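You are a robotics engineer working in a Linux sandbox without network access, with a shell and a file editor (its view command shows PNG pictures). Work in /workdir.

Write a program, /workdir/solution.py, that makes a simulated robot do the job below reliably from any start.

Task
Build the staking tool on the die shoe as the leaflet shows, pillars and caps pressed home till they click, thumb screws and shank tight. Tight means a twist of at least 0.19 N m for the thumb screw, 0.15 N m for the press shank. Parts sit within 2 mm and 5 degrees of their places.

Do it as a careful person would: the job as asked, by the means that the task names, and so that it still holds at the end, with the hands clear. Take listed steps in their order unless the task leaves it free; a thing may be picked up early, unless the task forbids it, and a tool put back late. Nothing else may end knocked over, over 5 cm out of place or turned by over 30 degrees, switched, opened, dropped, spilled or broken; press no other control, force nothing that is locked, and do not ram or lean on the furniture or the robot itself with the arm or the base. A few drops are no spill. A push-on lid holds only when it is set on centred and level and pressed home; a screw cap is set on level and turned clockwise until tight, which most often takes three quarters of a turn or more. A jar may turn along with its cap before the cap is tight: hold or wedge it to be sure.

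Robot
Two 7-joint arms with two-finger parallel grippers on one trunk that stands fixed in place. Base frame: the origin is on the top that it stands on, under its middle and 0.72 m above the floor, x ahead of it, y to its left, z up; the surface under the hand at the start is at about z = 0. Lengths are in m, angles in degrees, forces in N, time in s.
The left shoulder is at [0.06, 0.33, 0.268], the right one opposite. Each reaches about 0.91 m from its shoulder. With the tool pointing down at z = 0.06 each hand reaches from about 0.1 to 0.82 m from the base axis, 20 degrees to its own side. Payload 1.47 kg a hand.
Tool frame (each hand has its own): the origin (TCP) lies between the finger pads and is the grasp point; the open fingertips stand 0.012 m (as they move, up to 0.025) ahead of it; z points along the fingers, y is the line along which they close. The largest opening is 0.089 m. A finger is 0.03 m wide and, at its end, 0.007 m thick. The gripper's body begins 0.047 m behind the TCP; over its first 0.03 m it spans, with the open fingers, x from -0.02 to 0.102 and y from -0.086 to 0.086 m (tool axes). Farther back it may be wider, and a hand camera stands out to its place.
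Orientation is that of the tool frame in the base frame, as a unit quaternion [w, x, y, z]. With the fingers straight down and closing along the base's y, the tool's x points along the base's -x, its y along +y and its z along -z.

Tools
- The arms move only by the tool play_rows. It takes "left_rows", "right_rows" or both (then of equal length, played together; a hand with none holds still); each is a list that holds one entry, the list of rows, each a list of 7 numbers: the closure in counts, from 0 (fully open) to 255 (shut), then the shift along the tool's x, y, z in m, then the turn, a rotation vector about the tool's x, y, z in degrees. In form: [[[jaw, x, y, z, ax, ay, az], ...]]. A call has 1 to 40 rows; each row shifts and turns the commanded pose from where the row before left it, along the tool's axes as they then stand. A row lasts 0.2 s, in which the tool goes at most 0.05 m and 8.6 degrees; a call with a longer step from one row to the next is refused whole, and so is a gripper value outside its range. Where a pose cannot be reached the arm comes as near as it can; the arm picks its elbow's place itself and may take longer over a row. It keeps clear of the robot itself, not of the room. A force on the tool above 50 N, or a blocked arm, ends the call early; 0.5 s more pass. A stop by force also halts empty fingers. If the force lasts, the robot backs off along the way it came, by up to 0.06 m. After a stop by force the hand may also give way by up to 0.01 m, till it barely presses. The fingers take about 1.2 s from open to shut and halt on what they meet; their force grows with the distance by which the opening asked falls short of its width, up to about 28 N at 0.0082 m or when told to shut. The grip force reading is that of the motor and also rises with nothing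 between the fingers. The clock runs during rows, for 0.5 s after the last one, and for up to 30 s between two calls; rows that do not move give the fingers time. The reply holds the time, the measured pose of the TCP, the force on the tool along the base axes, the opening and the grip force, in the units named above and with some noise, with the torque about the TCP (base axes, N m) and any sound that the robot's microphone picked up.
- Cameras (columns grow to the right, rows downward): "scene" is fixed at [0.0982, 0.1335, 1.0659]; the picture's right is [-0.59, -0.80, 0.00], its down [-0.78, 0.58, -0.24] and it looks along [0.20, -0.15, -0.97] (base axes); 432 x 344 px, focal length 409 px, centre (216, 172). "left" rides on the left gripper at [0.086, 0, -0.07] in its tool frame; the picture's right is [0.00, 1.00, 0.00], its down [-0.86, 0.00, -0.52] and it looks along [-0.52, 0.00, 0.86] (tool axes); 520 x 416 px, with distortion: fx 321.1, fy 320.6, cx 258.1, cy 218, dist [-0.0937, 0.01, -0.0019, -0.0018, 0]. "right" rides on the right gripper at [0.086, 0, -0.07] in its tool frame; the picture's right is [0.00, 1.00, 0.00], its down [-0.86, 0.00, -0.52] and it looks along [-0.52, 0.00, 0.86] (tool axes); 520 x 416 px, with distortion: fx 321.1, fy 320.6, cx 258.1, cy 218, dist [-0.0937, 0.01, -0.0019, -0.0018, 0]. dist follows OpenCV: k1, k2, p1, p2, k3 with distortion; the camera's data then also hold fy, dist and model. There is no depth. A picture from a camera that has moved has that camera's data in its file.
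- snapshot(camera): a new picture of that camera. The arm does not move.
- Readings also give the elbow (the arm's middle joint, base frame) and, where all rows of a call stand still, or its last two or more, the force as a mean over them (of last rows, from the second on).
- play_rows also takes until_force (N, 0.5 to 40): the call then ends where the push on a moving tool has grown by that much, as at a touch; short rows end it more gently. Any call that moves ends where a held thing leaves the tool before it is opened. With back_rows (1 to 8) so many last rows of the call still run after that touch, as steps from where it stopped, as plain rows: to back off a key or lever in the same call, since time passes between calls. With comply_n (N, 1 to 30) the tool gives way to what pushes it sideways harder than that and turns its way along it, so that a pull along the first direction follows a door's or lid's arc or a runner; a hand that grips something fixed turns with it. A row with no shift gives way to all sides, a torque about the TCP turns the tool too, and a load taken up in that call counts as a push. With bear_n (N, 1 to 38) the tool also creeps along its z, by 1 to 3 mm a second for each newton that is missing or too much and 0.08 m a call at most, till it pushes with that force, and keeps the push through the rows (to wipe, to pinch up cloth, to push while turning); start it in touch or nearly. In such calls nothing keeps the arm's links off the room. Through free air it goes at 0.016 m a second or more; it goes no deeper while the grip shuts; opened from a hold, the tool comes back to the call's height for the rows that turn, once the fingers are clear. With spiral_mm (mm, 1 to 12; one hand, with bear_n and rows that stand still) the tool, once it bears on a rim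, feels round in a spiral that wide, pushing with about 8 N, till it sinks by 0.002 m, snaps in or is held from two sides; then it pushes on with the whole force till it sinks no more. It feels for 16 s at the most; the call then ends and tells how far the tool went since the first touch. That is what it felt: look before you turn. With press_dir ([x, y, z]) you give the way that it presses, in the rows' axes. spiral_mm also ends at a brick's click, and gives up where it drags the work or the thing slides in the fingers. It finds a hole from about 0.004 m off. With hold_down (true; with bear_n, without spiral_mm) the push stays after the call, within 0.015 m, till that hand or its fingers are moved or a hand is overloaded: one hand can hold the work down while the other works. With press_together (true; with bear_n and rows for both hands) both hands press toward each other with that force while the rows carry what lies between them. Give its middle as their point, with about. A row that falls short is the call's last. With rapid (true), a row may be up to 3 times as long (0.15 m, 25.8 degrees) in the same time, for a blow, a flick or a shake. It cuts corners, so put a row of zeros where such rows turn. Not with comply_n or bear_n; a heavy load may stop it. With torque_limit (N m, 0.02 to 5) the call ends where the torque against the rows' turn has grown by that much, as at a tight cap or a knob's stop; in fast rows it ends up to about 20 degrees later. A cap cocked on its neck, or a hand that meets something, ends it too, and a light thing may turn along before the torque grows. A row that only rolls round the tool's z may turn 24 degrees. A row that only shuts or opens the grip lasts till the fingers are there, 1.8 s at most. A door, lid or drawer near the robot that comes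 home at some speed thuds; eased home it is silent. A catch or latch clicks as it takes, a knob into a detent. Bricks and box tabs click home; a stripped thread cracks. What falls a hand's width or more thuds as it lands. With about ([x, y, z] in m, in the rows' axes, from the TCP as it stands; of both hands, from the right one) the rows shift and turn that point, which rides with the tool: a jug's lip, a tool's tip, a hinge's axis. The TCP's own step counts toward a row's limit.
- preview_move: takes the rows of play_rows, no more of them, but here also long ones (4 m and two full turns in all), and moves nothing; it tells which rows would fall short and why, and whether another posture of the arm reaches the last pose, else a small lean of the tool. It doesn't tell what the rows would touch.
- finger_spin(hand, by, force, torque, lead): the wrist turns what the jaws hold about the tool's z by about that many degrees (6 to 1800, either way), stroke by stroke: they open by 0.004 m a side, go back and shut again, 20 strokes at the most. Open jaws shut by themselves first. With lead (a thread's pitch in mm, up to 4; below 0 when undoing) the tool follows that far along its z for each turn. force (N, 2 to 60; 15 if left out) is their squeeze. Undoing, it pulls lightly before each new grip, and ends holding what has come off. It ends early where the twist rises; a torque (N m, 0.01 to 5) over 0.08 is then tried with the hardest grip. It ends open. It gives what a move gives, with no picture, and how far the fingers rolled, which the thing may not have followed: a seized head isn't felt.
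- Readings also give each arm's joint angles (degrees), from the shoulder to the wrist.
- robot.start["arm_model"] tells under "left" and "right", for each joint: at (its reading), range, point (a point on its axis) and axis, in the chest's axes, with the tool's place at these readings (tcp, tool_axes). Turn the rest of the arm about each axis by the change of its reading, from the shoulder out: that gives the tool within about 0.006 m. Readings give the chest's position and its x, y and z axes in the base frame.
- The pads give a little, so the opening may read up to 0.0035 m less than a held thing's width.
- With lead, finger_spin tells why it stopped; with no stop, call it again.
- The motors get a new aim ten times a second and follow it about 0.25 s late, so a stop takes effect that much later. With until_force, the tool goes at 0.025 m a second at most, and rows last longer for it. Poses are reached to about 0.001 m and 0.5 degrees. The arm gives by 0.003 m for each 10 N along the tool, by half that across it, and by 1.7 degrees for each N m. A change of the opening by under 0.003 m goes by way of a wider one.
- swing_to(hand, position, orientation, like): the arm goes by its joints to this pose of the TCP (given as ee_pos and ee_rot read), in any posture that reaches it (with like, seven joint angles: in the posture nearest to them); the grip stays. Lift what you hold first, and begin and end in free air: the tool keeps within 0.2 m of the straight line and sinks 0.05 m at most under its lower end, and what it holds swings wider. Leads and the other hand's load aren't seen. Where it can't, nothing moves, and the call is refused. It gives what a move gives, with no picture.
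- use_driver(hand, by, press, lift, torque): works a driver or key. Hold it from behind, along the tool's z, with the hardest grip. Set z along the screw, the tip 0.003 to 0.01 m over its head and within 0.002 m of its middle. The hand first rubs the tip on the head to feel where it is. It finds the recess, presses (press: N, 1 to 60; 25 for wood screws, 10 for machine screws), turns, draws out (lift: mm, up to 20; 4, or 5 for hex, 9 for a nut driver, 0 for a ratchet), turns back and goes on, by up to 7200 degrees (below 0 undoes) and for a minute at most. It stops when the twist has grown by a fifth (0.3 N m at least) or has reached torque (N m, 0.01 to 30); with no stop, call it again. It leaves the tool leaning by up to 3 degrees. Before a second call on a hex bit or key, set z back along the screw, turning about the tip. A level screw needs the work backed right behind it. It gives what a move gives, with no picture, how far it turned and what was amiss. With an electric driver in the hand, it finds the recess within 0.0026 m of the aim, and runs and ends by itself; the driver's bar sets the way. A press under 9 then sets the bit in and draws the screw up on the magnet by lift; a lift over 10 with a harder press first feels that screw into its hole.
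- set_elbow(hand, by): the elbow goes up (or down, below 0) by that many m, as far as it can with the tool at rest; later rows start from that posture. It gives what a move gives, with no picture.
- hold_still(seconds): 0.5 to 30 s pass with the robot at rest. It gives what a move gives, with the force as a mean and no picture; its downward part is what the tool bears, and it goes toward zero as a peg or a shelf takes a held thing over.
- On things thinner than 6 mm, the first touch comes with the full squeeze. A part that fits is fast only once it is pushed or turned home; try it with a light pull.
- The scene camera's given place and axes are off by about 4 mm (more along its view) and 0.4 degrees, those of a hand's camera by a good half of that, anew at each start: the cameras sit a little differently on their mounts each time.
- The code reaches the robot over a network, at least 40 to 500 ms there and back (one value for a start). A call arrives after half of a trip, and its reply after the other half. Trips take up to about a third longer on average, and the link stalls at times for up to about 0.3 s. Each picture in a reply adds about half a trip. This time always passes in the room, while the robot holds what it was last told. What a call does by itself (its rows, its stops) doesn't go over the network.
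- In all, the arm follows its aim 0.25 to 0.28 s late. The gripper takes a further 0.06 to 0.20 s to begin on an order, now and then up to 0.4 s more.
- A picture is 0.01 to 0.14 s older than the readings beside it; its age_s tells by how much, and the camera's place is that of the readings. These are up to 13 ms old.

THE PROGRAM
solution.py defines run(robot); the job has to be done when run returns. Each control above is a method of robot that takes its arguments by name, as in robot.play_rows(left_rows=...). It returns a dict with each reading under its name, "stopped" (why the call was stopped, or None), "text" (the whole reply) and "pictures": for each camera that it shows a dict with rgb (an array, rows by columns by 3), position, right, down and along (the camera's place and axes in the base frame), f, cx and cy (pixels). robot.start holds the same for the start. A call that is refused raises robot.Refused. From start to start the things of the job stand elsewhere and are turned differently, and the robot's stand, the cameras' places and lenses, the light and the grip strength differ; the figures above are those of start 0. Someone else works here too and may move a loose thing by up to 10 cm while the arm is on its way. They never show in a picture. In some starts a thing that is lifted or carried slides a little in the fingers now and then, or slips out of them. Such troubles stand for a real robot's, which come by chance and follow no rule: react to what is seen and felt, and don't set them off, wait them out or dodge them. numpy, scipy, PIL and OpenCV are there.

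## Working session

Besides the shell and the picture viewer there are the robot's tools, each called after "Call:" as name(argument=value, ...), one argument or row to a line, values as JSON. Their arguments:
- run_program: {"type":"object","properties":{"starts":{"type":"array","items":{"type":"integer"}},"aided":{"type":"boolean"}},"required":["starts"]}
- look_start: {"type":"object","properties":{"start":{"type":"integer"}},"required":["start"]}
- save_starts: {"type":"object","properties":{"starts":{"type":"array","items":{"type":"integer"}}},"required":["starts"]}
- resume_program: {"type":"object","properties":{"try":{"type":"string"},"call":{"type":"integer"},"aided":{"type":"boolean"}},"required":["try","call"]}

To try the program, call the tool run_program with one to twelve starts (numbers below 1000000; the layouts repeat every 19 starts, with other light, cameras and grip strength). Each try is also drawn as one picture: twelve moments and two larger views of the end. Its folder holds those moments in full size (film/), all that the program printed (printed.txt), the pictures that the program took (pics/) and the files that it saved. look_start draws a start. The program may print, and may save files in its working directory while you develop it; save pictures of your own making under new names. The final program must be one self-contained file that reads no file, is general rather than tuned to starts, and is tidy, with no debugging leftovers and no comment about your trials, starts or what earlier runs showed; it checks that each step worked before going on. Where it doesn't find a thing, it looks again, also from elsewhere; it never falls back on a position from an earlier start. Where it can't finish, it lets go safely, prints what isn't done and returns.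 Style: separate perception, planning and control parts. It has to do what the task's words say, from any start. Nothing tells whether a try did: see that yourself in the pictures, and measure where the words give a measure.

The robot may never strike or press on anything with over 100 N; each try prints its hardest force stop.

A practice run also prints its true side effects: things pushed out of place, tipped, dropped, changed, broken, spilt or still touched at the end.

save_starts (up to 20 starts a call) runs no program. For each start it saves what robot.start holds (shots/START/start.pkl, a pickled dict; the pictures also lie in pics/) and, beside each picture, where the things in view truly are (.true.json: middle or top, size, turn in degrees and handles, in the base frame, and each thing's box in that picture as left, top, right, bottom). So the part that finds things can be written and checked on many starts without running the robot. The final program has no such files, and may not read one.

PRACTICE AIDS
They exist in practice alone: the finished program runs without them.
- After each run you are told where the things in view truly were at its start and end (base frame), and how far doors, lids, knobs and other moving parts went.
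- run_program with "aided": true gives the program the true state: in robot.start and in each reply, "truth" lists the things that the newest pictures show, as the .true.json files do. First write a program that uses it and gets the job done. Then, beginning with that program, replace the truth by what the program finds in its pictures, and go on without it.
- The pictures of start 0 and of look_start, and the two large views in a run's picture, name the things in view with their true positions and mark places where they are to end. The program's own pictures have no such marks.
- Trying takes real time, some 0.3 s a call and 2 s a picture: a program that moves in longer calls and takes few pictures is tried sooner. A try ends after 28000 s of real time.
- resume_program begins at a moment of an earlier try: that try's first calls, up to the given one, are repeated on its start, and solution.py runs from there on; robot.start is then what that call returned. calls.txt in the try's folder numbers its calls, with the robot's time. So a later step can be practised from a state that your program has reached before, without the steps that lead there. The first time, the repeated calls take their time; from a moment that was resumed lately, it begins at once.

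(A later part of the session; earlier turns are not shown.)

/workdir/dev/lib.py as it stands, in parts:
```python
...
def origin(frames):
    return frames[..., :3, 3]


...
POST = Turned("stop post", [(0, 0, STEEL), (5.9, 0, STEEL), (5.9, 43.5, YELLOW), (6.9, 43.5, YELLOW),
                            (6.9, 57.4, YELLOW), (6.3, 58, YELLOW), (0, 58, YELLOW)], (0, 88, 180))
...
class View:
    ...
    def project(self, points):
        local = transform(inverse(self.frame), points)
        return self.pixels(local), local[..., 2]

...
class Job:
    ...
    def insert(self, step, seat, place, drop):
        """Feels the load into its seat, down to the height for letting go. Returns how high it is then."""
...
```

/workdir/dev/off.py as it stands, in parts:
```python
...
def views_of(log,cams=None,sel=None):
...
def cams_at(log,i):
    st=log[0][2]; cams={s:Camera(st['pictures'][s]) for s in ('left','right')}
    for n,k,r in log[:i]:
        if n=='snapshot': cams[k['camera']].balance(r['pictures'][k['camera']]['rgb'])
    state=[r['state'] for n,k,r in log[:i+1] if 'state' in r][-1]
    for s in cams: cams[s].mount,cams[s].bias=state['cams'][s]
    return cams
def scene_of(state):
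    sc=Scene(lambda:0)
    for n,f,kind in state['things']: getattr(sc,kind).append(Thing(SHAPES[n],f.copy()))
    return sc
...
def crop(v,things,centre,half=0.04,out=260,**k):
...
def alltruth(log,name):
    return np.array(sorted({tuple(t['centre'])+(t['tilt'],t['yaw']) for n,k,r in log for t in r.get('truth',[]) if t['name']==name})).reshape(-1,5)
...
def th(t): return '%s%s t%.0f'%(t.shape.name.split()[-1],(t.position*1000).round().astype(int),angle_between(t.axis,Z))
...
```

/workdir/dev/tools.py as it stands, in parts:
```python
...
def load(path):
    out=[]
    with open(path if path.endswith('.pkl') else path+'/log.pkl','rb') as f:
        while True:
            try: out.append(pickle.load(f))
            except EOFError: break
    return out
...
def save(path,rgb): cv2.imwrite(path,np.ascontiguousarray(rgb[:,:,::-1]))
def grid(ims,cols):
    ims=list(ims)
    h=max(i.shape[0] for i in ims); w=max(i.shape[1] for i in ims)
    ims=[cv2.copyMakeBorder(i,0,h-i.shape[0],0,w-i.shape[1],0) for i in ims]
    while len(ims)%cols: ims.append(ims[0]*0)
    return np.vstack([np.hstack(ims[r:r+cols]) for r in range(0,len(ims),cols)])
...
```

Call:
run_program(
  starts=[137,171,173,177,183,188],
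  aided=true,
)

```text
start 137: the program ran to its end; ended at 2332 s after 1238 calls; force stops 0; side effects: none; picture: runs/040_start137/film.png
truly, at the start (base frame, m): anvil block middle [0.121, 0.077, 0.008], turned -23.0 degrees; punch plate middle [0.365, -0.086, 0.006], turned -169.0 degrees; stop post middle [0.405, 0.275, 0.029], turned 150.0 degrees; die spring middle [0.232, -0.064, 0.024], turned -82.0 degrees; staking punch middle [0.442, 0.294, 0.004], turned 83.0 degrees; stop post middle [0.419, 0.187, 0.029], turned -132.0 degrees; die spring middle [0.43, 0.111, 0.024], turned -9.0 degrees; staking punch middle [0.358, 0.19, 0.004], turned 80.0 degrees; guide pillar middle [0.373, 0.435, 0.05], turned -90.0 degrees; thumb screw middle [0.208, 0.308, 0.02], turned 123.0 degrees; guide pillar middle [0.373, 0.385, 0.05], turned -90.0 degrees; thumb screw middle [0.136, 0.191, 0.02], turned -83.0 degrees; pillar cap middle [0.246, -0.162, 0.008], turned 20.0 degrees; press shank middle [0.352, 0.151, 0.012], turned -84.0 degrees; leaflet middle [0.579, 0.119, 0.133], turned -90.0 degrees; left click button middle [0.323, 0.539, 0.009], turned -87.0 degrees
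truly, at the end (base frame, m): anvil block middle [0.268, 0.1, 0.028], turned -90.0 degrees; punch plate middle [0.268, 0.1, 0.074], turned -90.0 degrees; backing plate middle [0.268, 0.1, 0.088], turned 90.0 degrees; die spring middle [0.268, 0.173, 0.044], turned 169.0 degrees; die spring middle [0.268, 0.028, 0.044], turned 35.0 degrees; thumb screw middle [0.268, 0.067, 0.094], turned 121.0 degrees; pillar cap middle [0.268, 0.172, 0.094], turned -48.0 degrees; thumb screw middle [0.268, 0.133, 0.094], turned -72.0 degrees; pillar cap middle [0.268, 0.028, 0.094], turned -98.0 degrees; press shank middle [0.268, 0.1, 0.117], turned -174.0 degrees
left 0 troubles 1

start 171: the program ran to its end; ended at 1980 s after 910 calls; force stops 0; side effects: none; picture: runs/040_start171/film.png
truly, at the start (base frame, m): anvil block middle [0.424, -0.009, 0.008], turned 169.0 degrees; punch plate middle [0.429, -0.344, 0.006], turned -71.0 degrees; backing plate middle [0.28, -0.35, 0.008], turned 39.0 degrees; dowel pin middle [0.569, 0.206, 0.015], turned 123.0 degrees; stop post middle [0.416, -0.142, 0.029], turned -15.0 degrees; die spring middle [0.192, -0.014, 0.024], turned -108.0 degrees; staking punch middle [0.209, 0.367, 0.004], turned 62.0 degrees; dowel pin middle [0.295, 0.333, 0.015], turned -110.0 degrees; stop post middle [0.49, 0.263, 0.029], turned 170.0 degrees; die spring middle [0.299, -0.457, 0.024], turned -134.0 degrees; staking punch middle [0.459, 0.054, 0.004], turned -48.0 degrees; guide pillar middle [0.423, 0.285, 0.05], turned -90.0 degrees; thumb screw middle [0.46, 0.127, 0.02], turned 23.0 degrees; pillar cap middle [0.069, -0.194, 0.008], turned 174.0 degrees; guide pillar middle [0.423, 0.235, 0.05], turned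 -90.0 degrees; thumb screw middle [0.253, 0.117, 0.02], turned 132.0 degrees
truly, at the end (base frame, m): anvil block middle [0.318, -0.05, 0.028], turned -90.0 degrees; punch plate middle [0.318, -0.05, 0.074], turned 90.0 degrees; backing plate middle [0.318, -0.05, 0.088], turned -90.0 degrees; guide pillar middle [0.318, 0.022, 0.05], turned -127.0 degrees; thumb screw middle [0.318, -0.017, 0.094], turned -89.0 degrees; pillar cap middle [0.318, 0.022, 0.095], turned 34.0 degrees; thumb screw middle [0.318, -0.083, 0.094], turned 84.0 degrees; pillar cap middle [0.318, -0.122, 0.094], turned -165.0 degrees; press shank middle [0.318, -0.05, 0.117], turned 50.0 degrees
left 0 troubles 3

start 173: the program ran to its end; ended at 1327 s after 737 calls; force stops 0; side effects: none; picture: runs/040_start173/film.png
truly, at the start (base frame, m): anvil block middle [0.219, -0.008, 0.008], turned -165.0 degrees; punch plate middle [0.545, -0.24, 0.006], turned 19.0 degrees; backing plate middle [0.353, -0.177, 0.008], turned -5.0 degrees; dowel pin middle [0.45, 0.159, 0.015], turned 139.0 degrees; stop post middle [0.429, 0.066, 0.029], turned 156.0 degrees; die spring middle [0.251, -0.336, 0.024], turned 142.0 degrees; staking punch middle [0.129, 0.251, 0.004], turned 69.0 degrees; dowel pin middle [0.127, 0.149, 0.015], turned -79.0 degrees; stop post middle [0.478, -0.035, 0.029], turned 114.0 degrees; die spring middle [0.396, -0.406, 0.024], turned -103.0 degrees; staking punch middle [0.376, 0.082, 0.004], turned 161.0 degrees; guide pillar middle [0.423, 0.385, 0.05], turned -90.0 degrees; thumb screw middle [0.478, 0.1, 0.02], turned 149.0 degrees; pillar cap middle [0.204, -0.077, 0.008], turned -102.0 degrees; guide pillar middle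 [0.423, 0.335, 0.05], turned -90.0 degrees; thumb screw middle [0.207, 0.135, 0.02], turned -112.0 degrees
truly, at the end (base frame, m): anvil block middle [0.318, 0.051, 0.028], turned -90.0 degrees; punch plate middle [0.318, 0.05, 0.074], turned 90.0 degrees; backing plate middle [0.353, -0.177, 0.008], turned -5.0 degrees; die spring middle [0.317, -0.022, 0.044], turned 161.0 degrees; die spring middle [0.318, 0.122, 0.044], turned 3.0 degrees; guide pillar middle [0.318, 0.122, 0.05], turned -149.0 degrees; thumb screw middle [0.478, 0.1, 0.02], turned 149.0 degrees; guide pillar middle [0.318, -0.022, 0.05], turned -143.0 degrees; thumb screw middle [0.207, 0.135, 0.02], turned -112.0 degrees; press shank middle [0.486, 0.463, 0.028], turned -117.0 degrees
left 10 troubles 2

start 177: the program ran to its end; ended at 1886 s after 925 calls; force stops 0; side effects: none; picture: runs/040_start177/film.png
truly, at the start (base frame, m): anvil block middle [0.348, -0.226, 0.008], turned 61.0 degrees; punch plate middle [0.4, -0.365, 0.006], turned -172.0 degrees; backing plate middle [0.136, -0.187, 0.008], turned -147.0 degrees; dowel pin middle [0.455, 0.162, 0.015], turned 127.0 degrees; stop post middle [0.469, -0.137, 0.029], turned 159.0 degrees; die spring middle [0.505, -0.261, 0.024], turned 21.0 degrees; staking punch middle [0.412, 0.335, 0.004], turned -25.0 degrees; dowel pin middle [0.452, 0.3, 0.015], turned 83.0 degrees; stop post middle [0.169, 0.178, 0.029], turned -114.0 degrees; die spring middle [0.423, -0.265, 0.024], turned -34.0 degrees; staking punch middle [0.372, -0.077, 0.004], turned 165.0 degrees; guide pillar middle [0.423, 0.285, 0.05], turned -90.0 degrees; thumb screw middle [0.234, 0.084, 0.02], turned -122.0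 degrees; pillar cap middle [0.144, -0.074, 0.008], turned 166.0 degrees; guide pillar middle [0.423, 0.235, 0.05], turned -90.0 degrees; thumb screw middle [0.31, -0.154, 0.02], turned 118.0 degrees
truly, at the end (base frame, m): anvil block middle [0.318, -0.051, 0.028], turned 90.0 degrees; punch plate middle [0.318, -0.051, 0.074], turned -89.0 degrees; backing plate middle [0.318, -0.051, 0.088], turned -90.0 degrees; die spring middle [0.318, 0.022, 0.044], turned -162.0 degrees; die spring middle [0.318, -0.123, 0.044], turned -63.0 degrees; thumb screw middle [0.318, -0.084, 0.094], turned 173.0 degrees; pillar cap middle [0.318, 0.022, 0.094], turned 165.0 degrees; thumb screw middle [0.318, -0.018, 0.094], turned 100.0 degrees; pillar cap middle [0.318, -0.122, 0.094], turned 51.0 degrees; press shank middle [0.318, -0.051, 0.117], turned 162.0 degrees
left 0 troubles 0

start 183: the program ran to its end; ended at 2449 s after 1113 calls; force stops 0; side effects: none; picture: runs/040_start183/film.png
truly, at the start (base frame, m): anvil block middle [0.099, 0.085, 0.008], turned 97.0 degrees; punch plate middle [0.429, -0.302, 0.006], turned 82.0 degrees; backing plate middle [0.286, -0.31, 0.008], turned -180.0 degrees; dowel pin middle [0.402, 0.15, 0.015], turned 170.0 degrees; stop post middle [0.363, 0.138, 0.029], turned 159.0 degrees; die spring middle [0.395, -0.157, 0.024], turned 154.0 degrees; staking punch middle [0.152, 0.182, 0.004], turned 103.0 degrees; dowel pin middle [0.409, 0.302, 0.015], turned 53.0 degrees; stop post middle [0.393, 0.09, 0.029], turned 53.0 degrees; die spring middle [0.306, -0.097, 0.024], turned -136.0 degrees; staking punch middle [0.153, 0.324, 0.004], turned 158.0 degrees; guide pillar middle [0.373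, 0.435, 0.05], turned -90.0 degrees; thumb screw middle [0.205, 0.047, 0.02], turned 156.0 degrees; pillar cap middle [0.387, -0.075, 0.008], turned -29.0 degrees; guide pillar middle [0.373, 0.385, 0.05], turned -90.0 degrees; thumb screw middle [0.215, 0.181, 0.02], turned 62.0 degrees
truly, at the end (base frame, m): anvil block middle [0.267, 0.1, 0.028], turned 90.0 degrees; punch plate middle [0.268, 0.1, 0.074], turned 90.0 degrees; backing plate middle [0.267, 0.099, 0.088], turned 90.0 degrees; dowel pin middle [0.268, 0.077, 0.019], turned -169.0 degrees; stop post middle [0.268, 0.053, 0.033], turned 162.0 degrees; die spring middle [0.269, 0.028, 0.044], turned -162.0 degrees; thumb screw middle [0.268, 0.067, 0.094], turned -149.0 degrees; pillar cap middle [0.268, 0.172, 0.094], turned 18.0 degrees; guide pillar middle [0.268, 0.028, 0.05], turned -123.0 degrees; thumb screw middle [0.268, 0.133, 0.094], turned -138.0 degrees; pillar cap middle [0.268, 0.028, 0.094], turned -124.0 degrees; press shank middle [0.267, 0.099, 0.117], turned -51.0 degrees
left 0 troubles 1

start 188: the program ran to its end; ended at 1683 s after 890 calls; force stops 0; side effects: none; picture: runs/040_start188/film.png
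truly, at the start (base frame, m): anvil block middle [0.273, -0.113, 0.008], turned 104.0 degrees; punch plate middle [0.416, 0.038, 0.006], turned -105.0 degrees; backing plate middle [0.218, -0.269, 0.008], turned 142.0 degrees; dowel pin middle [0.444, 0.284, 0.015], turned -40.0 degrees; stop post middle [0.327, 0.102, 0.029], turned -116.0 degrees; die spring middle [0.391, 0.164, 0.024], turned 67.0 degrees; staking punch middle [0.184, 0.284, 0.004], turned -13.0 degrees; stop post middle [0.318, 0.442, 0.034], turned -138.0 degrees; die spring middle [0.131, -0.187, 0.024], turned -108.0 degrees; staking punch middle [0.362, 0.214, 0.004], turned 68.0 degrees; guide pillar middle [0.373, 0.485, 0.05], turned -90.0 degrees; thumb screw middle [0.501, 0.461, 0.02], turned 73.0 degrees; pillar cap middle [0.437, -0.179, 0.008], turned 164.0 degrees; guide pillar middle [0.373, 0.435, 0.05], turned -90.0 degrees; thumb screw middle [0.158, 0.073, 0.02], turned -108.0 degrees; pillar cap middle [0.082, 0.007, 0.008], turned -27.0 degrees
truly, at the end (base frame, m): anvil block middle [0.268, 0.151, 0.028], turned 90.0 degrees; punch plate middle [0.416, 0.038, 0.006], turned -105.0 degrees; backing plate middle [0.218, -0.269, 0.008], turned 142.0 degrees; stop post middle [0.268, 0.103, 0.033], turned -16.0 degrees; die spring middle [0.391, 0.164, 0.024], turned 67.0 degrees; staking punch middle [0.184, 0.284, 0.004], turned -13.0 degrees; stop post middle [0.284, 0.082, 0.027], turned -124.0 degrees; die spring middle [0.131, -0.187, 0.024], turned -108.0 degrees; staking punch middle [0.362, 0.214, 0.004], turned 68.0 degrees; guide pillar middle [0.373, 0.485, 0.05], turned -90.0 degrees; thumb screw middle [0.501, 0.461, 0.02], turned 73.0 degrees; pillar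 cap middle [0.437, -0.179, 0.008], turned 164.0 degrees; guide pillar middle [0.373, 0.435, 0.05], turned -90.0 degrees; thumb screw middle [0.158, 0.073, 0.02], turned -108.0 degrees; pillar cap middle [0.082, 0.007, 0.008], turned -27.0 degrees; press shank middle [0.421, -0.281, 0.028], turned -135.0 degrees
left 17 troubles 2
```

```bash
cd /workdir; cat dev/show.sh; for s in 173 188; do echo == $s; grep -E "Trouble|Stopped|Traceback|Error" runs/040_start$s/out.txt | cut -c1-200; wc -l runs/040_start$s/out.txt; done; for s in 137 171 183; do grep -E "Trouble|Stopped|rss" runs/040_start$s/out.txt | cut -c1-160; done
```

```text
#!/bin/bash
# show.sh run [from] [to]
uniq -c runs/$1/out.txt | sed -E 's/^ *1 //' | sed -n "${2:-1},${3:-9999}p" | sed -E 's/ +/ /g; s/\[ /[/g; s/ c[0-9]+\]/]/; s/est-true/e/; s/tilt 0\/0//' | if [ -z "$Q" ]; then sed -E 's/ q\[[^]]*\]//g'; else cat; fi | cut -c1-${W:-170}
== 173
Trouble with the staking punch: the hand met something on its way down
Trouble with the staking punch: the fingers didn't close on it as expected
[592 1083s c92]     take_stock show failed TypeError("<lambda>() got an unexpected keyword argument 'askew'")
[641 1159s c106]     take_stock show failed TypeError("<lambda>() got an unexpected keyword argument 'askew'")
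[688 1238s c120]     take_stock show failed TypeError("<lambda>() got an unexpected keyword argument 'askew'")
[734 1314s c135]     take_stock show failed TypeError("<lambda>() got an unexpected keyword argument 'askew'")
Stopped: no staking punch is to be found. Not done: fit the staking punch, fit the backing plate, fit the thumb screw, fit the thumb screw, fasten the thumb screw, fasten the thumb screw, fit the pres
172 runs/040_start173/out.txt
== 188
Trouble with the stop post: it is no longer between the fingers
Trouble with the stop post: it doesn't go in
[791 1518s c99]     take_stock show failed TypeError("<lambda>() got an unexpected keyword argument 'askew'")
[838 1596s c111]     take_stock show failed TypeError("<lambda>() got an unexpected keyword argument 'askew'")
[887 1669s c126]     take_stock show failed TypeError("<lambda>() got an unexpected keyword argument 'askew'")
Stopped: no stop post is to be found. Not done: fit the stop post, fit the guide pillar, fit the guide pillar, fit the die spring, fit the die spring, fit the punch plate, fit the staking punch, fit t
157 runs/040_start188/out.txt
Trouble with the thumb screw: it is no longer between the fingers
[1238 2332s c218] end; rss MB 475
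Trouble with the staking punch: stopped (right hand): the held thing left the tool; the commanded pose is now the measured one
Trouble with the backing plate: stopped (left hand): the held thing left the tool; the commanded pose is now the measured one
Trouble with the thumb screw: stopped in row 5 (left hand): the held thing left the tool; the commanded pose is now the measured one
[910 1980s c120] end; rss MB 460
Trouble with the staking punch: the pose is out of reach
[1113 2449s c200] end; rss MB 631
```

```bash
cd /workdir; n=$(grep -n "Done: fit the punch plate" runs/040_start173/out.txt | cut -d: -f1); tail -n +$n runs/040_start173/out.txt | cut -c1-190 | head -70
```

```text
Done: fit the punch plate
[526 960s c79]     settle punch m0.66 q0.48 d[ 0.  -0.4 -0. ] r0.9 est-true [-1.2  0.4  0.1] tilt 86/86
[526 960s c79]     relocate punch[128 252   4] t86 moved 0.3 est-true [-1.   0.5  0.1] tilt 86/86
[526 960s c80]     transfer cost 8.0 grip c6.6 tip[ 2.3 10.6] drop20.0 | r c0.2 lean26 op24 q[ 72  37   2 102  36  46  67] | r c1.2 lean60 op24 q[ 81  10   0 141 -82  60 146]
[531 971s c80]     track punch q-0.19 d[ 0.4 -5.6  0. ] r4.2 est-true [ 97.4 -44.1  -0.9] tilt 86/86
Trouble with the staking punch: the fingers didn't close on it as expected
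[547 1002s c84]     settle punch m0.83 q0.56 d[-0.4  0.2 -2.7] r2.8 est-true [-0.4  1.2 -1.8] tilt 84/86
[547 1002s c84]     relocate punch[ 339 -280    4] t86 moved 1.0 est-true [-0.5  1.5  0.1] tilt 86/86
[547 1002s c84]     transfer cost 8.1 grip c6.6 tip[ 2.3 10.6] drop20.0 | r c0.0 lean26 op24 q[  7  11   0 139   4  55   4] | r c1.3 lean60 op24 q[ 81  10   0 141 -82  60 146]
[560 1032s c86]     track punch q0.56 d[-1.1 -0.6  0. ] r0.2 est-true [-1.6  0.9  0.1] tilt 86/86
[562 1036s c86]     pick opening 10.7 of 10.0
[568 1046s c86]     track punch q0.54 d[-0.7  0.1 -1. ] r2.0 est-true [-1.1  0.7 -2.5] tilt 2/1
[570 1053s c86]     push touched False short by 0.0 F[-0.1  0.3  0. ]
[571 1054s c86]     push touched False short by 0.0 F[-0.4  1.1  0.6]
[571 1054s c86]     insert height 20.0
[574 1057s c86]     settle punch m0.31 q0.73 d[-0.5  0.3 -0.5] r0.0 est-true [-0.5  1.3 -0.5] tilt 0/0
[581 1068s c86]     press force 10 ok True height -1.2
Done: fit the staking punch
[586 1075s c87]     settle punch m-0.67 q-0.48 d[-0.3  1.6  3.5] r48.3 est-true [ 96.7 -36.9   2.6] tilt 40/86
[586 1075s c87]     relocate punch[128 252   4] t86 moved None est-true [ 97.  -38.5  -0.9] tilt 86/86
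[592 1083s c92]     take_stock show failed TypeError("<lambda>() got an unexpected keyword argument 'askew'")
[641 1159s c106]     take_stock show failed TypeError("<lambda>() got an unexpected keyword argument 'askew'")
[688 1238s c120]     take_stock show failed TypeError("<lambda>() got an unexpected keyword argument 'askew'")
[734 1314s c135]     take_stock show failed TypeError("<lambda>() got an unexpected keyword argument 'askew'")
Stopped: no staking punch is to be found. Not done: fit the staking punch, fit the backing plate, fit the thumb screw, fit the thumb screw, fasten the thumb screw, fasten the thumb screw, fi
[737 1326s c135] end; rss MB 471
```

```bash
cd /workdir; n=$(grep -n "Done: fit the anvil" runs/040_start188/out.txt | cut -d: -f1); tail -n +$n runs/040_start188/out.txt | cut -c1-190 | head -90
```

```text
Done: fit the anvil block
[322 569s c61]     settle post m0.99 q0.87 d[ 0.  -0.4  0.6] r0.9 est-true [-0.2  0.  -0.1] tilt 1/0
[322 569s c61]     relocate post[318 442  34] t0 moved 1.3 est-true [-0.1 -0.   0.5] tilt 0/0
[322 569s c64]     transfer cost 2.0 grip c1.3 tip[ 1.9 16.2] drop0.0 | l c0.5 lean15 op27 q[-24  -8   0 152   1  51   0] | l c0.2 lean15 op27 q[ 47  -3   0 147   1  51   2]
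[327 582s c64]     track post q0.48 d[0.1 0.  0. ] r0.0 est-true [-0.   0.   0.5] tilt 0/0
[495 1052s c65]     pick opening 14.8 of 13.8
[501 1059s c65]     track post q0.05 d[-0.6 -0.  -4.3] r1.5 est-true [ 0.1 -0.1 -2.7] tilt 1/15
[504 1065s c65]     push touched True short by 3.7 F[-0.3 -1.5  0. ]
[506 1066s c65]     track post q0.14 d[ 0.1  0.3 -0.6] r0.4 est-true [ 0.8 -0.7 -3.7] tilt 0/17
[509 1072s c65]     push touched True short by 2.8 F[ 0.  -2.   0.4]
[510 1074s c65]     push touched True short by 17.0 F[-0.5 -0.8 -0.7]
[510 1074s c65]     insert height 12.0
[513 1076s c65]     settle post m-0.37 q-0.37 d[ 0.   0.  -0.1] r0.0 est-true [-13.2  17.3   5.9] tilt 0/87
[530 1112s c66]     press force 10 ok False height -4.7
[536 1120s c69]     settle post m-0.52 q-0.25 d[ 3.  -0.6 -2.3] r10.3 est-true [-10.2  16.7   3.7] tilt 10/87
[536 1120s c69]     relocate post[284  88  27] t88 moved 23.4 est-true [3.4 2.  0.1] tilt 88/87
[536 1120s c70]     transfer cost 6.7 grip c4.0 tip[ 0.4 14.1] drop0.0 | r c1.6 lean28 op27 q[ 51  14   2 135  55  32  64] | r c1.1 lean60 op27 q[  40   21    1  134   86   58 -152]
[542 1135s c70]     track post q0.31 d[-3.1 -1.8  0. ] r8.8 est-true [0.2 0.2 0.1] tilt 88/87
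Trouble with the stop post: it is no longer between the fingers
[557 1163s c73]     settle post m1.22 q0.91 d[ 0.7 -1.1  0.2] r0.8 est-true [-0.3  0.9  0.2] tilt 1/0
[557 1163s c73]     relocate post[ 341 -221   29] t0 moved 1.5 est-true [-0.3  0.7  0. ] tilt 0/0
[557 1163s c75]     transfer cost 1.7 grip c1.3 tip[ 1.9 16.2] drop0.0 | l c0.2 lean15 op27 q[57 42  1 83 16 60 66] | l c0.2 lean15 op27 q[ 47  -3   0 147   1  51   2]
[562 1174s c75]     track post q0.64 d[-0.8 -0.1  0. ] r0.0 est-true [-1.1  0.6  0. ] tilt 0/0
[564 1179s c75]     pick opening 15.1 of 13.8
[570 1187s c75]     track post q0.33 d[-0.5  0.1  0.3] r1.4 est-true [-1.2  1.3 -0.5] tilt 1/1
[573 1192s c75]     push touched True short by 13.4 F[-0.1  1.2  1.7]
[575 1193s c76]     track post q0.22 d[-0.4  0.6  5.8] r1.5 est-true [ 0.  -0.1 -0.7] tilt 1/5
[577 1198s c76]     push touched False short by 0.0 F[ 3.2 -2.6 18. ]
[578 1200s c76]     push touched False short by 0.0 F[-0.7 -2.4  4.3]
[578 1200s c76]     insert height -5.0
[581 1204s c76]     settle post m-0.37 q-0.38 d[-0.   0.   0.2] r0.0 est-true [-14.2  18.3   6.2] tilt 0/87
[598 1241s c76]     press force 10 ok False height -6.3
[604 1248s c78]     settle post m-0.47 q-0.25 d[ 2.4  1.4 -9.5] r11.5 est-true [-11.8  19.7  -3.5] tilt 12/87
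[604 1248s c78]     relocate post[203  28   7] t88 moved 102.7 est-true [ 0.3 -0.2 -0.1] tilt 88/88
[608 1254s c79]     settle post m1.34 q0.76 d[-0.3  0.5  0.5] r0.9 est-true [0.  0.3 0.4] tilt 87/88
[608 1254s c79]     relocate post[203  28   7] t88 moved 0.4 est-true [ 0.   0.1 -0.1] tilt 88/88
[608 1254s c80]     transfer cost 5.7 grip c4.0 tip[ 0.4 14.1] drop5.0 | r c0.1 lean28 op27 q[ 53  11   1 143  48  39  45] | r c1.5 lean60 op27 q[  40   21    1  135   86   58 -151]
[614 1266s c80]     track post q0.40 d[-0.6  1.7  0. ] r0.3 est-true [-0.5  1.8 -0.1] tilt 88/88
[616 1270s c80]     pick opening 14.8 of 13.8
[622 1280s c80]     track post q0.59 d[-0.4 -0.2  2.2] r0.7 est-true [0.5 0.2 1.1] tilt 1/1
[626 1289s c80]     push touched True short by 7.4 F[ 0.1 -1.   1.1]
[628 1290s c80]     track post q0.50 d[0.9 0.1 0.6] r1.4 est-true [ 0.9 -1.4  1.3] tilt 2/3
[631 1295s c80]     push touched True short by 8.0 F[ 0.9 -0.5  0.2]
[633 1296s c80]     track post q0.61 d[-0.  -0.3 -0.1] r0.6 est-true [ 1.3 -0.8  1.3] tilt 1/4
[636 1300s c80]     push touched True short by 7.8 F[-0.4  0.4  1.4]
[638 1301s c80]     track post q0.60 d[ 0.2 -0.1 -0.3] r0.5 est-true [ 1.  -0.2  0.7] tilt 1/3
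[641 1307s c80]     push touched True short by 7.6 F[ 0.1 -0.9  0.9]
[643 1308s c80]     track post q0.58 d[-0.2 -0.3  0.1] r0.6 est-true [ 0.7 -0.7  0.9] tilt 1/3
[646 1312s c80]     push touched True short by 7.4 F[ 0.  -0.8  1. ]
[648 1313s c81]     track post q0.65 d[ 0.   0.1 -0.2] r0.2 est-true [ 0.3 -0.5  0.3] tilt 2/4
[651 1318s c81]     push touched True short by 7.1 F[ 0.4 -0.5  2.2]
[653 1319s c81]     track post q0.58 d[ 0.2 -0.2  0. ] r0.9 est-true [ 0.5 -0.3  0.7] tilt 1/3
[656 1324s c81]     push touched True short by 7.3 F[0.3 0.  0.6]
[658 1325s c81]     track post q0.60 d[-0.1 -0.3 -0.2] r0.5 est-true [ 1.  -0.5  0.3] tilt 1/4
[661 1330s c81]     push touched True short by 7.4 F[-0.3  0.   0.4]
[663 1331s c81]     track post q0.63 d[ 0.1 -0.2  0.3] r0.7 est-true [ 0.8 -0.6  0.7] tilt 1/4
[666 1336s c81]     push touched True short by 7.5 F[ 0.1 -0.4  0.9]
[668 1337s c81]     track post q0.53 d[ 0.2 -0.1 -0. ] r0.4 est-true [ 0.  -0.5  1. ] tilt 1/3
[671 1342s c81]     push touched True short by 6.8 F[-0.8 -0.6  0.4]
[673 1343s c81]     track post q0.55 d[ 0.2 -0.2  0.4] r0.8 est-true [ 0. -0.  1.] tilt 1/0
[676 1348s c81]     push touched True short by 7.7 F[ 0.1 -0.3  1. ]
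[678 1349s c81]     track post q0.58 d[ 0.2 -0.3 -0.2] r0.9 est-true [-0.2  0.2  1.1] tilt 1/1
[681 1354s c81]     push touched True short by 7.4 F[-0.3 -0.4  0.5]
[683 1355s c81]     track post q0.63 d[-0.  -0.1  0.7] r0.2 est-true [0.1 0.5 2.1] tilt 1/1
[686 1360s c81]     push touched True short by 8.2 F[-0.8  1.1  0.6]
[688 1361s c81]     track post q0.59 d[ 0.  -0.1 -0.5] r0.2 est-true [-0.1 -0.4  0.9] tilt 1/1
[691 1366s c82]     push touched True short by 7.7 F[ 0.1 -0.2  0. ]
[693 1367s c82]     track post q0.59 d[-0.3 -0.1  0.2] r0.3 est-true [0.1 0.1 1.6] tilt 2/1
[696 1372s c82]     push touched True short by 7.6 F[0.  0.2 0.1]
[698 1372s c82]     track post q0.60 d[0.  0.1 0.4] r0.3 est-true [0.1 0.1 1.5] tilt 2/1
[701 1378s c82]     push touched True short by 8.1 F[-0.1  0.3  0.9]
[703 1378s c82]     track post q0.59 d[ 0.3  0.1 -0.5] r0.2 est-true [ 0.3 -0.1  0.9] tilt 1/1
[706 1383s c82]     push touched True short by 7.7 F[-0.2 -0.5  0.3]
Trouble with the stop post: it doesn't go in
[712 1391s c82]     track post q0.65 d[-0.1 -0.2  0.1] r0.1 est-true [-0.1  0.2  1.7] tilt 0/1
[723 1408s c83]     settle post m1.13 q0.85 d[-0.3  1.   0.7] r0.5 est-true [-0.3  0.   0.7] tilt 0/0
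[723 1408s c83]     relocate post[279 -39  29] t0 moved 1.1 est-true [-0.6 -0.1  0. ] tilt 0/0
[723 1408s c83]     transfer cost 0.6 grip c0.3 tip[ 0.  15.4] drop0.0 | r c0.3 lean0 op27 q[ 53  -3   0 150   0  33   7] | r c0.1 lean0 op27 q[ 64  15   0 126   0  39   4]
[728 1416s c84]     track post q0.76 d[-0.1 -0.3  0. ] r0.0 est-true [-0.7 -0.3  0. ] tilt 0/0
[730 1421s c84]     pick opening 14.1 of 13.8
[735 1427s c84]     track post q0.36 d[-0.5 -0.  -0.4] r0.7 est-true [-0.2 -0.4  0. ] tilt 1/0
[737 1431s c84]     push touched False short by 0.0 F[-1.4 -0.1 -0.1]
[739 1435s c84]     push touched True short by 5.1 F[-0.2 -0.2  0.1]
[739 1435s c84]     insert height 0.1
[742 1437s c84]     settle post m0.39 q0.67 d[ 0.1 -0.   0. ] r0.0 est-true [-0.2  0.3  0. ] tilt 0/0
Done: fit the stop post
[791 1518s c99]     take_stock show failed TypeError("<lambda>() got an unexpected keyword argument 'askew'")
[838 1596s c111]     take_stock show failed TypeError("<lambda>() got an unexpected keyword argument 'askew'")
[887 1669s c126]     take_stock show failed TypeError("<lambda>() got an unexpected keyword argument 'askew'")
Stopped: no stop post is to be found. Not done: fit the stop post, fit the guide pillar, fit the guide pillar, fit the die spring, fit the die spring, fit the punch plate, fit the staking pu
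```

```bash
cd /workdir; cat dev/off.py; cat dev/src/40_control.py
```

```text
import sys,time,pickle; sys.path.insert(0,'/workdir/dev')
from lib import *
from tools import load,grid,save
np.set_printoptions(precision=2,suppress=True,linewidth=160)
def quat(q): return Rotation.from_quat([q[1],q[2],q[3],q[0]]).as_matrix()
def views_of(log,cams=None,sel=None):
    st=log[0][2]; ch={s:Chain(st,s) for s in ('left','right')}
    cams=cams or {s:Camera(st['pictures'][s]) for s in ch}
    trunk=column_solids(c.shoulder for c in ch.values())+MAST_SOLIDS
    out=[]; last=st
    for i,(n,k,r) in enumerate(log):
        if 'left_ee_pos' in r or 'right_ee_pos' in r: last={**last,**r}
        if n=='snapshot' and k['camera']!='scene' and (sel is None or i in sel):
            sol=list(trunk)
            for s in ch:
                fr=shift(cams[s].bias)@pose(quat(last[s+'_ee_rot']),last[s+'_ee_pos'])
                sol+=ch[s].links(np.radians(last[s+'_joint angles']))+[Solid(b) for b in transform(fr,hand_corners(hand_boxes(last[s+'_opening'])))]
            v=View(r['pictures'][k['camera']],cams[k['camera']],sol); v.i=i; v.truth=r.get('truth',[]); v.last=last; v.side=k['camera']; v.state=r.get('state'); out.append(v)
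    return out,cams
SHAPES={s.name:s for s in list(PARTS)+[SHOE,RACK,LEAFLET]}
def cams_at(log,i):
    st=log[0][2]; cams={s:Camera(st['pictures'][s]) for s in ('left','right')}
    for n,k,r in log[:i]:
        if n=='snapshot': cams[k['camera']].balance(r['pictures'][k['camera']]['rgb'])
    state=[r['state'] for n,k,r in log[:i+1] if 'state' in r][-1]
    for s in cams: cams[s].mount,cams[s].bias=state['cams'][s]
    return cams
def scene_of(state):
    sc=Scene(lambda:0)
    for n,f,kind in state['things']: getattr(sc,kind).append(Thing(SHAPES[n],f.copy()))
    return sc
def overlay(v,things,scale=1,col=(255,0,255),shade=False):
    im=cv2.resize(v.image,None,fx=scale,fy=scale,interpolation=cv2.INTER_CUBIC)
    if shade:
        m=cv2.resize(((v.expected==MOTLEY)|(v.depth<0)).astype(np.uint8),im.shape[1::-1],interpolation=cv2.INTER_NEAREST)>0
        im[m]=(im[m]*0.7+np.array([60,0,60])).astype(np.uint8)
    for t in things:
        spun,_,seen=t.shape.face(t.frame[None],origin(v.frame))
        P=transform(spun[0],t.shape.edges.points)[seen[0]]
        uv,d=v.project(P)
        for (a,b),z in zip((uv+0.5)*scale-0.5,d):
            if z>0.03 and 0<=a<im.shape[1]-1 and 0<=b<im.shape[0]-1: im[int(round(b)),int(round(a))]=col
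    return im
def crop(v,things,centre,half=0.04,out=260,**k):
    uv,d=v.project(np.array([centre])); h=half*FOCAL/d[0]; s=out/(2*h)
    M=np.array([[s,0,out/2-s*uv[0,0]],[0,s,out/2-s*uv[0,1]]])
    im=cv2.warpAffine(v.image,M,(out,out),flags=cv2.INTER_CUBIC)
    for t in things:
        spun,_,seen=t.shape.face(t.frame[None],origin(v.frame))
        q,_=v.project(transform(spun[0],t.shape.edges.points)[seen[0]])
        for a,b in q@M[:,:2].T+M[:,2]:
            if 0<=a<out-1 and 0<=b<out-1: im[int(round(b)),int(round(a))]=(255,0,255)
    return im
def alltruth(log,name):
    return np.array(sorted({tuple(t['centre'])+(t['tilt'],t['yaw']) for n,k,r in log for t in r.get('truth',[]) if t['name']==name})).reshape(-1,5)
def replay(run,i):
    """scene, planner and readings as of the last snapshot at or before call i"""
    log=load(f'runs/{run}'); st=log[0][2]; last=dict(st)
    for n,k,r in log[:i+1]: last.update(r)
    sc=scene_of(last['state'])
    if 'clutter' in last['state']: sc.clutter.full=np.unpackbits(last['state']['clutter'])[:sc.clutter.full.size].reshape(sc.clutter.full.shape)>0
    return log,sc,Planner({k:Chain(st,k) for k in ('left','right')},{'left':0,'right':0},sc),last
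def reach_of(last,side): return Reach(0,side,pose(quat(last[side+'_ee_rot']),last[side+'_ee_pos']),np.radians(last[side+'_joint angles']),last[side+'_opening'])
def th(t): return '%s%s t%.0f'%(t.shape.name.split()[-1],(t.position*1000).round().astype(int),angle_between(t.axis,Z))
def rshow(r): return r and '%s c%.1f lean%.0f op%.0f q%s'%(r.side[0],r.cost,angle_between(r.frame[:3,2],-Z),r.opening*1000,np.degrees(r.posture).round().astype(int))
def pshow(r): return r and 'cost %.1f grip c%.1f tip%s w%.0f drop%.1f | %s | %s'%(r.cost,r.grip.cost,(transform(r.grip.tool,tip_reach(r.grip.width)*Z[None])[0][[0,2]]*1000).round(1),r.grip.width*1000,r.drop*1000,rshow(r.pick),rshow(r.place))
def first(s):
    st,last=pickle.load(open('/workdir/tmp/first.pkl','rb'))[s]; sc=scene_of(last['state'])
    if 'clutter' in last['state']: sc.clutter.full=np.unpackbits(last['state']['clutter'])[:sc.clutter.full.size].reshape(sc.clutter.full.shape)>0
    return sc,Planner({k:Chain(st,k) for k in ('left','right')},{'left':0,'right':0},sc),last



# ==================================================================================================
# Control
# ==================================================================================================

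class Mishap(Exception):
    """Something went wrong from which the job may recover."""


class Dropped(Mishap):
    """The part has left the hand."""


class Link:
    """Passes calls to the robot, and keeps its latest readings and what it has heard."""

    def __init__(self, robot):
        self.robot, self.readings, self.sounds = robot, dict(robot.start), []
        self._last_call = time.monotonic()

    def keep_alive(self):
        """Breaks a long silence, so that the connection stays up while the program computes."""
        if time.monotonic() - self._last_call > 20:
            self.call("hold_still", seconds=0.5)

    def call(self, control, **arguments):
        try:
            reply = getattr(self.robot, control)(**arguments)
        except self.robot.Refused as refusal:
            raise Mishap(f"the robot refused: {refusal}") from refusal
        self._last_call = time.monotonic()
        self.readings.update(reply)
        self.sounds += (reply.get("heard") or "").replace(",", " ").split()
        return reply


class Arm:
    """One arm with its gripper and camera. It keeps track of the pose that it was last told to take."""

    def __init__(self, link, side):
        self.link, self.side = link, side
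        self.chain = Chain(link.readings, side)
        self.camera = Camera(link.readings["pictures"][side])
        self._aim, self._jaw = self._measured(), 0

    def _reading(self, name):
        return self.link.readings[f"{self.side}_{name}"]

    def _measured(self):
        w, x, y, z = self._reading("ee_rot")
        return pose(Rotation.from_quat([x, y, z, w]).as_matrix(), self._reading("ee_pos"))

    @property
    def frame(self):
        return shift(self.camera.bias) @ self._measured()

    @property
    def aim(self):
        return shift(self.camera.bias) @ self._aim

    @property
    def posture(self):
        return np.radians(self._reading("joint angles"))

    @property
    def opening(self):
        return self._reading("opening")

    @property
    def holding(self):
        return self._jaw == 255 and self.opening > 2 * MM

    def solids(self):
        corners = transform(self.frame, hand_corners(hand_boxes(self.opening)))
        return self.chain.links(self.posture) + [Solid(box) for box in corners]

    def _check(self, reply):
        """Raises if a move was cut short, upon which the arm aims at where it is."""
        if reply["stopped"]:
            self._aim = self._measured()
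            raise (Dropped if "left the tool" in reply["stopped"] else Mishap)(reply["stopped"])

    def _play(self, rows, **options):
        return self.link.call("play_rows", **{f"{self.side}_rows": [rows]}, **options)

    def _rows(self, goal, step):
        """The frames along the straight way to a goal, and the rows that lead from one to the next."""
        twist = twist_between(self._aim, shift(-self.camera.bias) @ goal)
        count = int(1 + max(np.linalg.norm(twist[:3]) / step, np.degrees(np.linalg.norm(twist[3:])) / 6))
        frames = nudge(self._aim, np.linspace(0 * twist, twist, count + 1))
        steps = [twist_between(np.eye(4), inverse(a) @ b) for a, b in zip(frames, frames[1:])]
        return frames, [[self._jaw, *change[:3].tolist(), *np.degrees(change[3:]).tolist()] for change in steps]

    def can_move(self, goal):
        reply = self.link.call("preview_move", **{f"{self.side}_rows": [self._rows(goal, 0.04)[1]]})
        return "fall short" not in reply["text"]

    def move(self, goal, step=0.025, until_force=None):
        """Goes straight to a pose. Returns whether a touch of the given force ended the move early."""
        frames, rows = self._rows(goal, step)
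        way = unit(origin(frames[-1]) - origin(frames[0]))
        for first in range(0, len(rows), 40):
            reply = self._play(rows[first:first + 40], **{"until_force": until_force} if until_force else {})
            if "as much as was asked" in (reply["stopped"] or ""):
                nearest = frames[np.linalg.norm(origin(frames) - origin(self._measured()), axis=1).argmin()]
                self._aim = shift(way * (way @ (origin(self._measured()) - origin(nearest)))) @ nearest
                return True
            self._check(reply)
        self._aim = frames[-1]
        return False

    def rise(self, height):
        self.move(shift(height * Z) @ self.aim)

    def ease_up(self, height, force):
        """Lifts what sticks with a steady pull, for as long as it keeps coming. Returns whether it came up."""
        heights = [self.frame[2, 3]]
        while heights[-1] < heights[0] + height:
            if len(heights) > 12 and heights[-1] - heights[-12] < 0.4 * MM:
                return False
            self.rise((force + self._reading("force")[2]) * 0.2 * MM)
            self.link.call("hold_still", seconds=4)
            heights.append(self.frame[2, 3])
        return True

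    def push(self, goal, force, step):
        """Goes on toward a pose while each touch still gives way. Returns whether it ends in touch."""
        while True:
            before = origin(self.aim)
            touched = self.move(goal, step, force)
            if not touched or np.linalg.norm(origin(self.aim) - before) < 0.8 * MM:
                return touched

    def swing(self, reach):
        """Goes to a nearby pose by the joints or, where the robot finds no way, in a straight line."""
        goal = shift(-self.camera.bias) @ reach.frame
        x, y, z, w = Rotation.from_matrix(goal[:3, :3]).as_quat().tolist()
        try:
            reply = self.link.call("swing_to", hand=self.side, position=origin(goal).tolist(), orientation=[w, x, y, z],
                                   like=np.degrees(reach.posture).tolist())
        except Mishap:
            if not self.can_move(reach.frame):
                raise
            self.move(reach.frame)
        else:
            self._check(reply)
            self._aim = goal

    def set_opening(self, opening):
        """Moves the fingers; at 0 they squeeze what is between them."""
        jaw = int(np.clip(round(255 * (1 - opening / FULL_OPENING)), 0, 255))
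        if jaw != self._jaw:
            self._jaw = jaw
            self._check(self._play([[jaw, 0, 0, 0, 0, 0, 0]]))

    def spin(self, degrees, lead, torque):
        """Turns a threaded part between the fingers, which end open. Returns whether it met the torque."""
        reply = self.link.call("finger_spin", hand=self.side, by=degrees, force=25, torque=torque,
                               lead=float(np.sign(degrees) * lead / MM))
        self._aim, self._jaw = self._measured(), int(255 * (1 - self.opening / FULL_OPENING))
        return "twist" in (reply["stopped"] or "")
```

View /workdir/runs/040_start188/film.png

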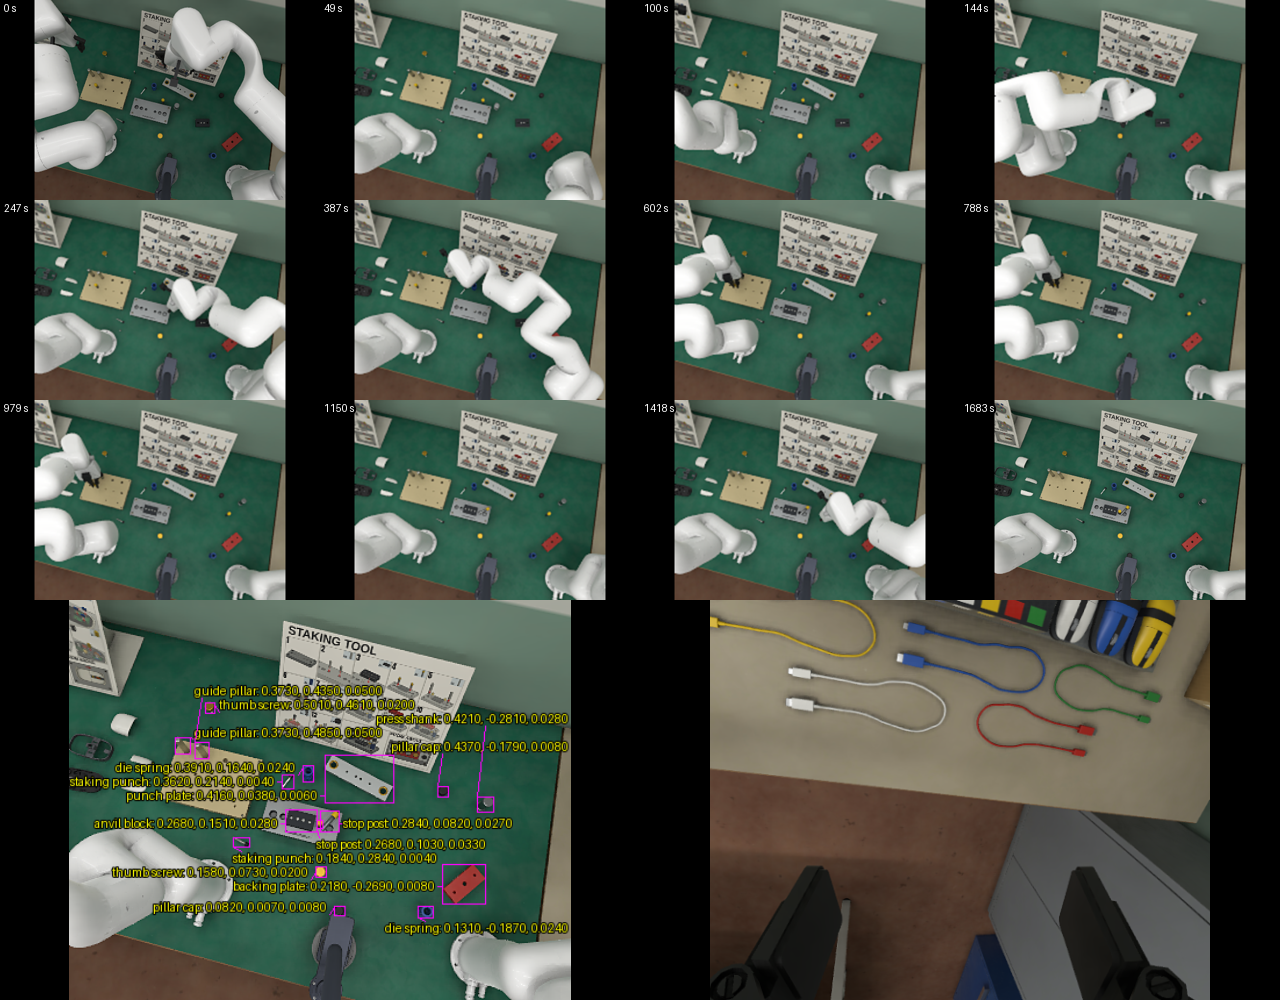

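```bash
cd /workdir; export OMP_NUM_THREADS=1 OPENBLAS_NUM_THREADS=1; cat > tmp/m1.py <<'EOF'
import sys; sys.path.insert(0,'dev')
from off import *
log=load('runs/040_start173'); sel=[i for i,e in enumerate(log) if e[0]=='snapshot' and i>=583]
cams=cams_at(log,586); views,_=views_of(log,cams,sel)
print(alltruth(log,'staking punch'))
c=np.array([0.031,0.290,0.004]); ims=[]
for v in views:
    uv,d=v.project(c[None])
    if d[0]>0.05 and 0<uv[0,0]<v.image.shape[1] and 0<uv[0,1]<v.image.shape[0]:
        print(v.i,uv[0].round(),d[0].round(2),v.depth[int(uv[0,1]),int(uv[0,0])],origin(v.frame)); ims.append(crop(v,[],c,half=0.06,out=220))
pickle.dump((views,log[586][2]['state']),open('tmp/v173.pkl','wb'))
del log
log=load('runs/040_start188'); 
for i,e in enumerate(log):
    if e[0]=='snapshot' and 530<i<750:
        s=[th(t) for t in scene_of(e[2]['state']).loose if t.shape is POST]
        if s!=globals().get('prev'): print(i,s)
        prev=s
sel=[i for i,e in enumerate(log) if e[0]=='snapshot' and (i>=743 or i in (501,506,602,603,604))]
cams=cams_at(log,745); views,_=views_of(log,cams,sel)
c=np.array([0.284,0.082,0.027])
for v in views:
    uv,d=v.project(c[None])
    if d[0]>0.05 and 0<uv[0,0]<v.image.shape[1] and 0<uv[0,1]<v.image.shape[0] and len(ims)<24:
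        print(v.i,uv[0].round(),d[0].round(2),origin(v.frame)); ims.append(crop(v,[],c,half=0.06,out=220))
pickle.dump((views,log[sel[-1]][2]['state']),open('tmp/v188.pkl','wb'))
save('tmp/x.png',grid(ims,6))
EOF
python tmp/m1.py
```

```text
[[  0.03   0.29   0.01  86.   -79.  ]
 [  0.13   0.25   0.    86.    69.  ]
 [  0.32   0.04   0.15   1.   164.  ]
 [  0.32   0.04   0.07   0.   164.  ]
 [  0.32   0.04   0.09   2.   164.  ]
 [  0.32   0.04   0.1    2.   164.  ]
 [  0.32   0.04   0.11   2.   164.  ]
 [  0.32   0.04   0.12   1.   164.  ]
 [  0.34  -0.28   0.03  86.   105.  ]
 [  0.34  -0.28   0.02  86.   106.  ]
 [  0.34  -0.28   0.14  86.   105.  ]
 [  0.34  -0.28   0.    86.   105.  ]
 [  0.34  -0.28   0.    86.   105.  ]
 [  0.34  -0.28   0.01  84.   111.  ]
 [  0.34  -0.28   0.09  86.   106.  ]
 [  0.36  -0.2    0.14  58.   129.  ]
 [  0.37   0.05   0.01 114.   141.  ]
 [  0.38   0.05   0.    86.   171.  ]
 [  0.38   0.05   0.01  89.   159.  ]
 [  0.38   0.06   0.01  88.   160.  ]
 [  0.38   0.07   0.01  88.   159.  ]
 [  0.38   0.08   0.01  88.   159.  ]
 [  0.38   0.05   0.01  88.   161.  ]
 [  0.38   0.05   0.03  86.   172.  ]
 [  0.38   0.07   0.01  87.   160.  ]
 [  0.38   0.08   0.    86.   161.  ]
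 [  0.38   0.05   0.    86.   171.  ]
 [  0.38   0.05   0.01  86.   165.  ]
 [  0.38   0.05   0.09  86.   171.  ]
 [  0.39  -0.12   0.09  87.   134.  ]]Traceback (most recent call last):
  File "/workdir/tmp/m1.py", line 10, in <module>
    print(v.i,uv[0].round(),d[0].round(2),v.depth[int(uv[0,1]),int(uv[0,0])],origin(v.frame)); ims.append(crop(v,[],c,half=0.06,out=220))
                                          ~~~~~~~^^^^^^^^^^^^^^^^^^^^^^^^^^^
TypeError: 'NoneType' object is not subscriptable
```

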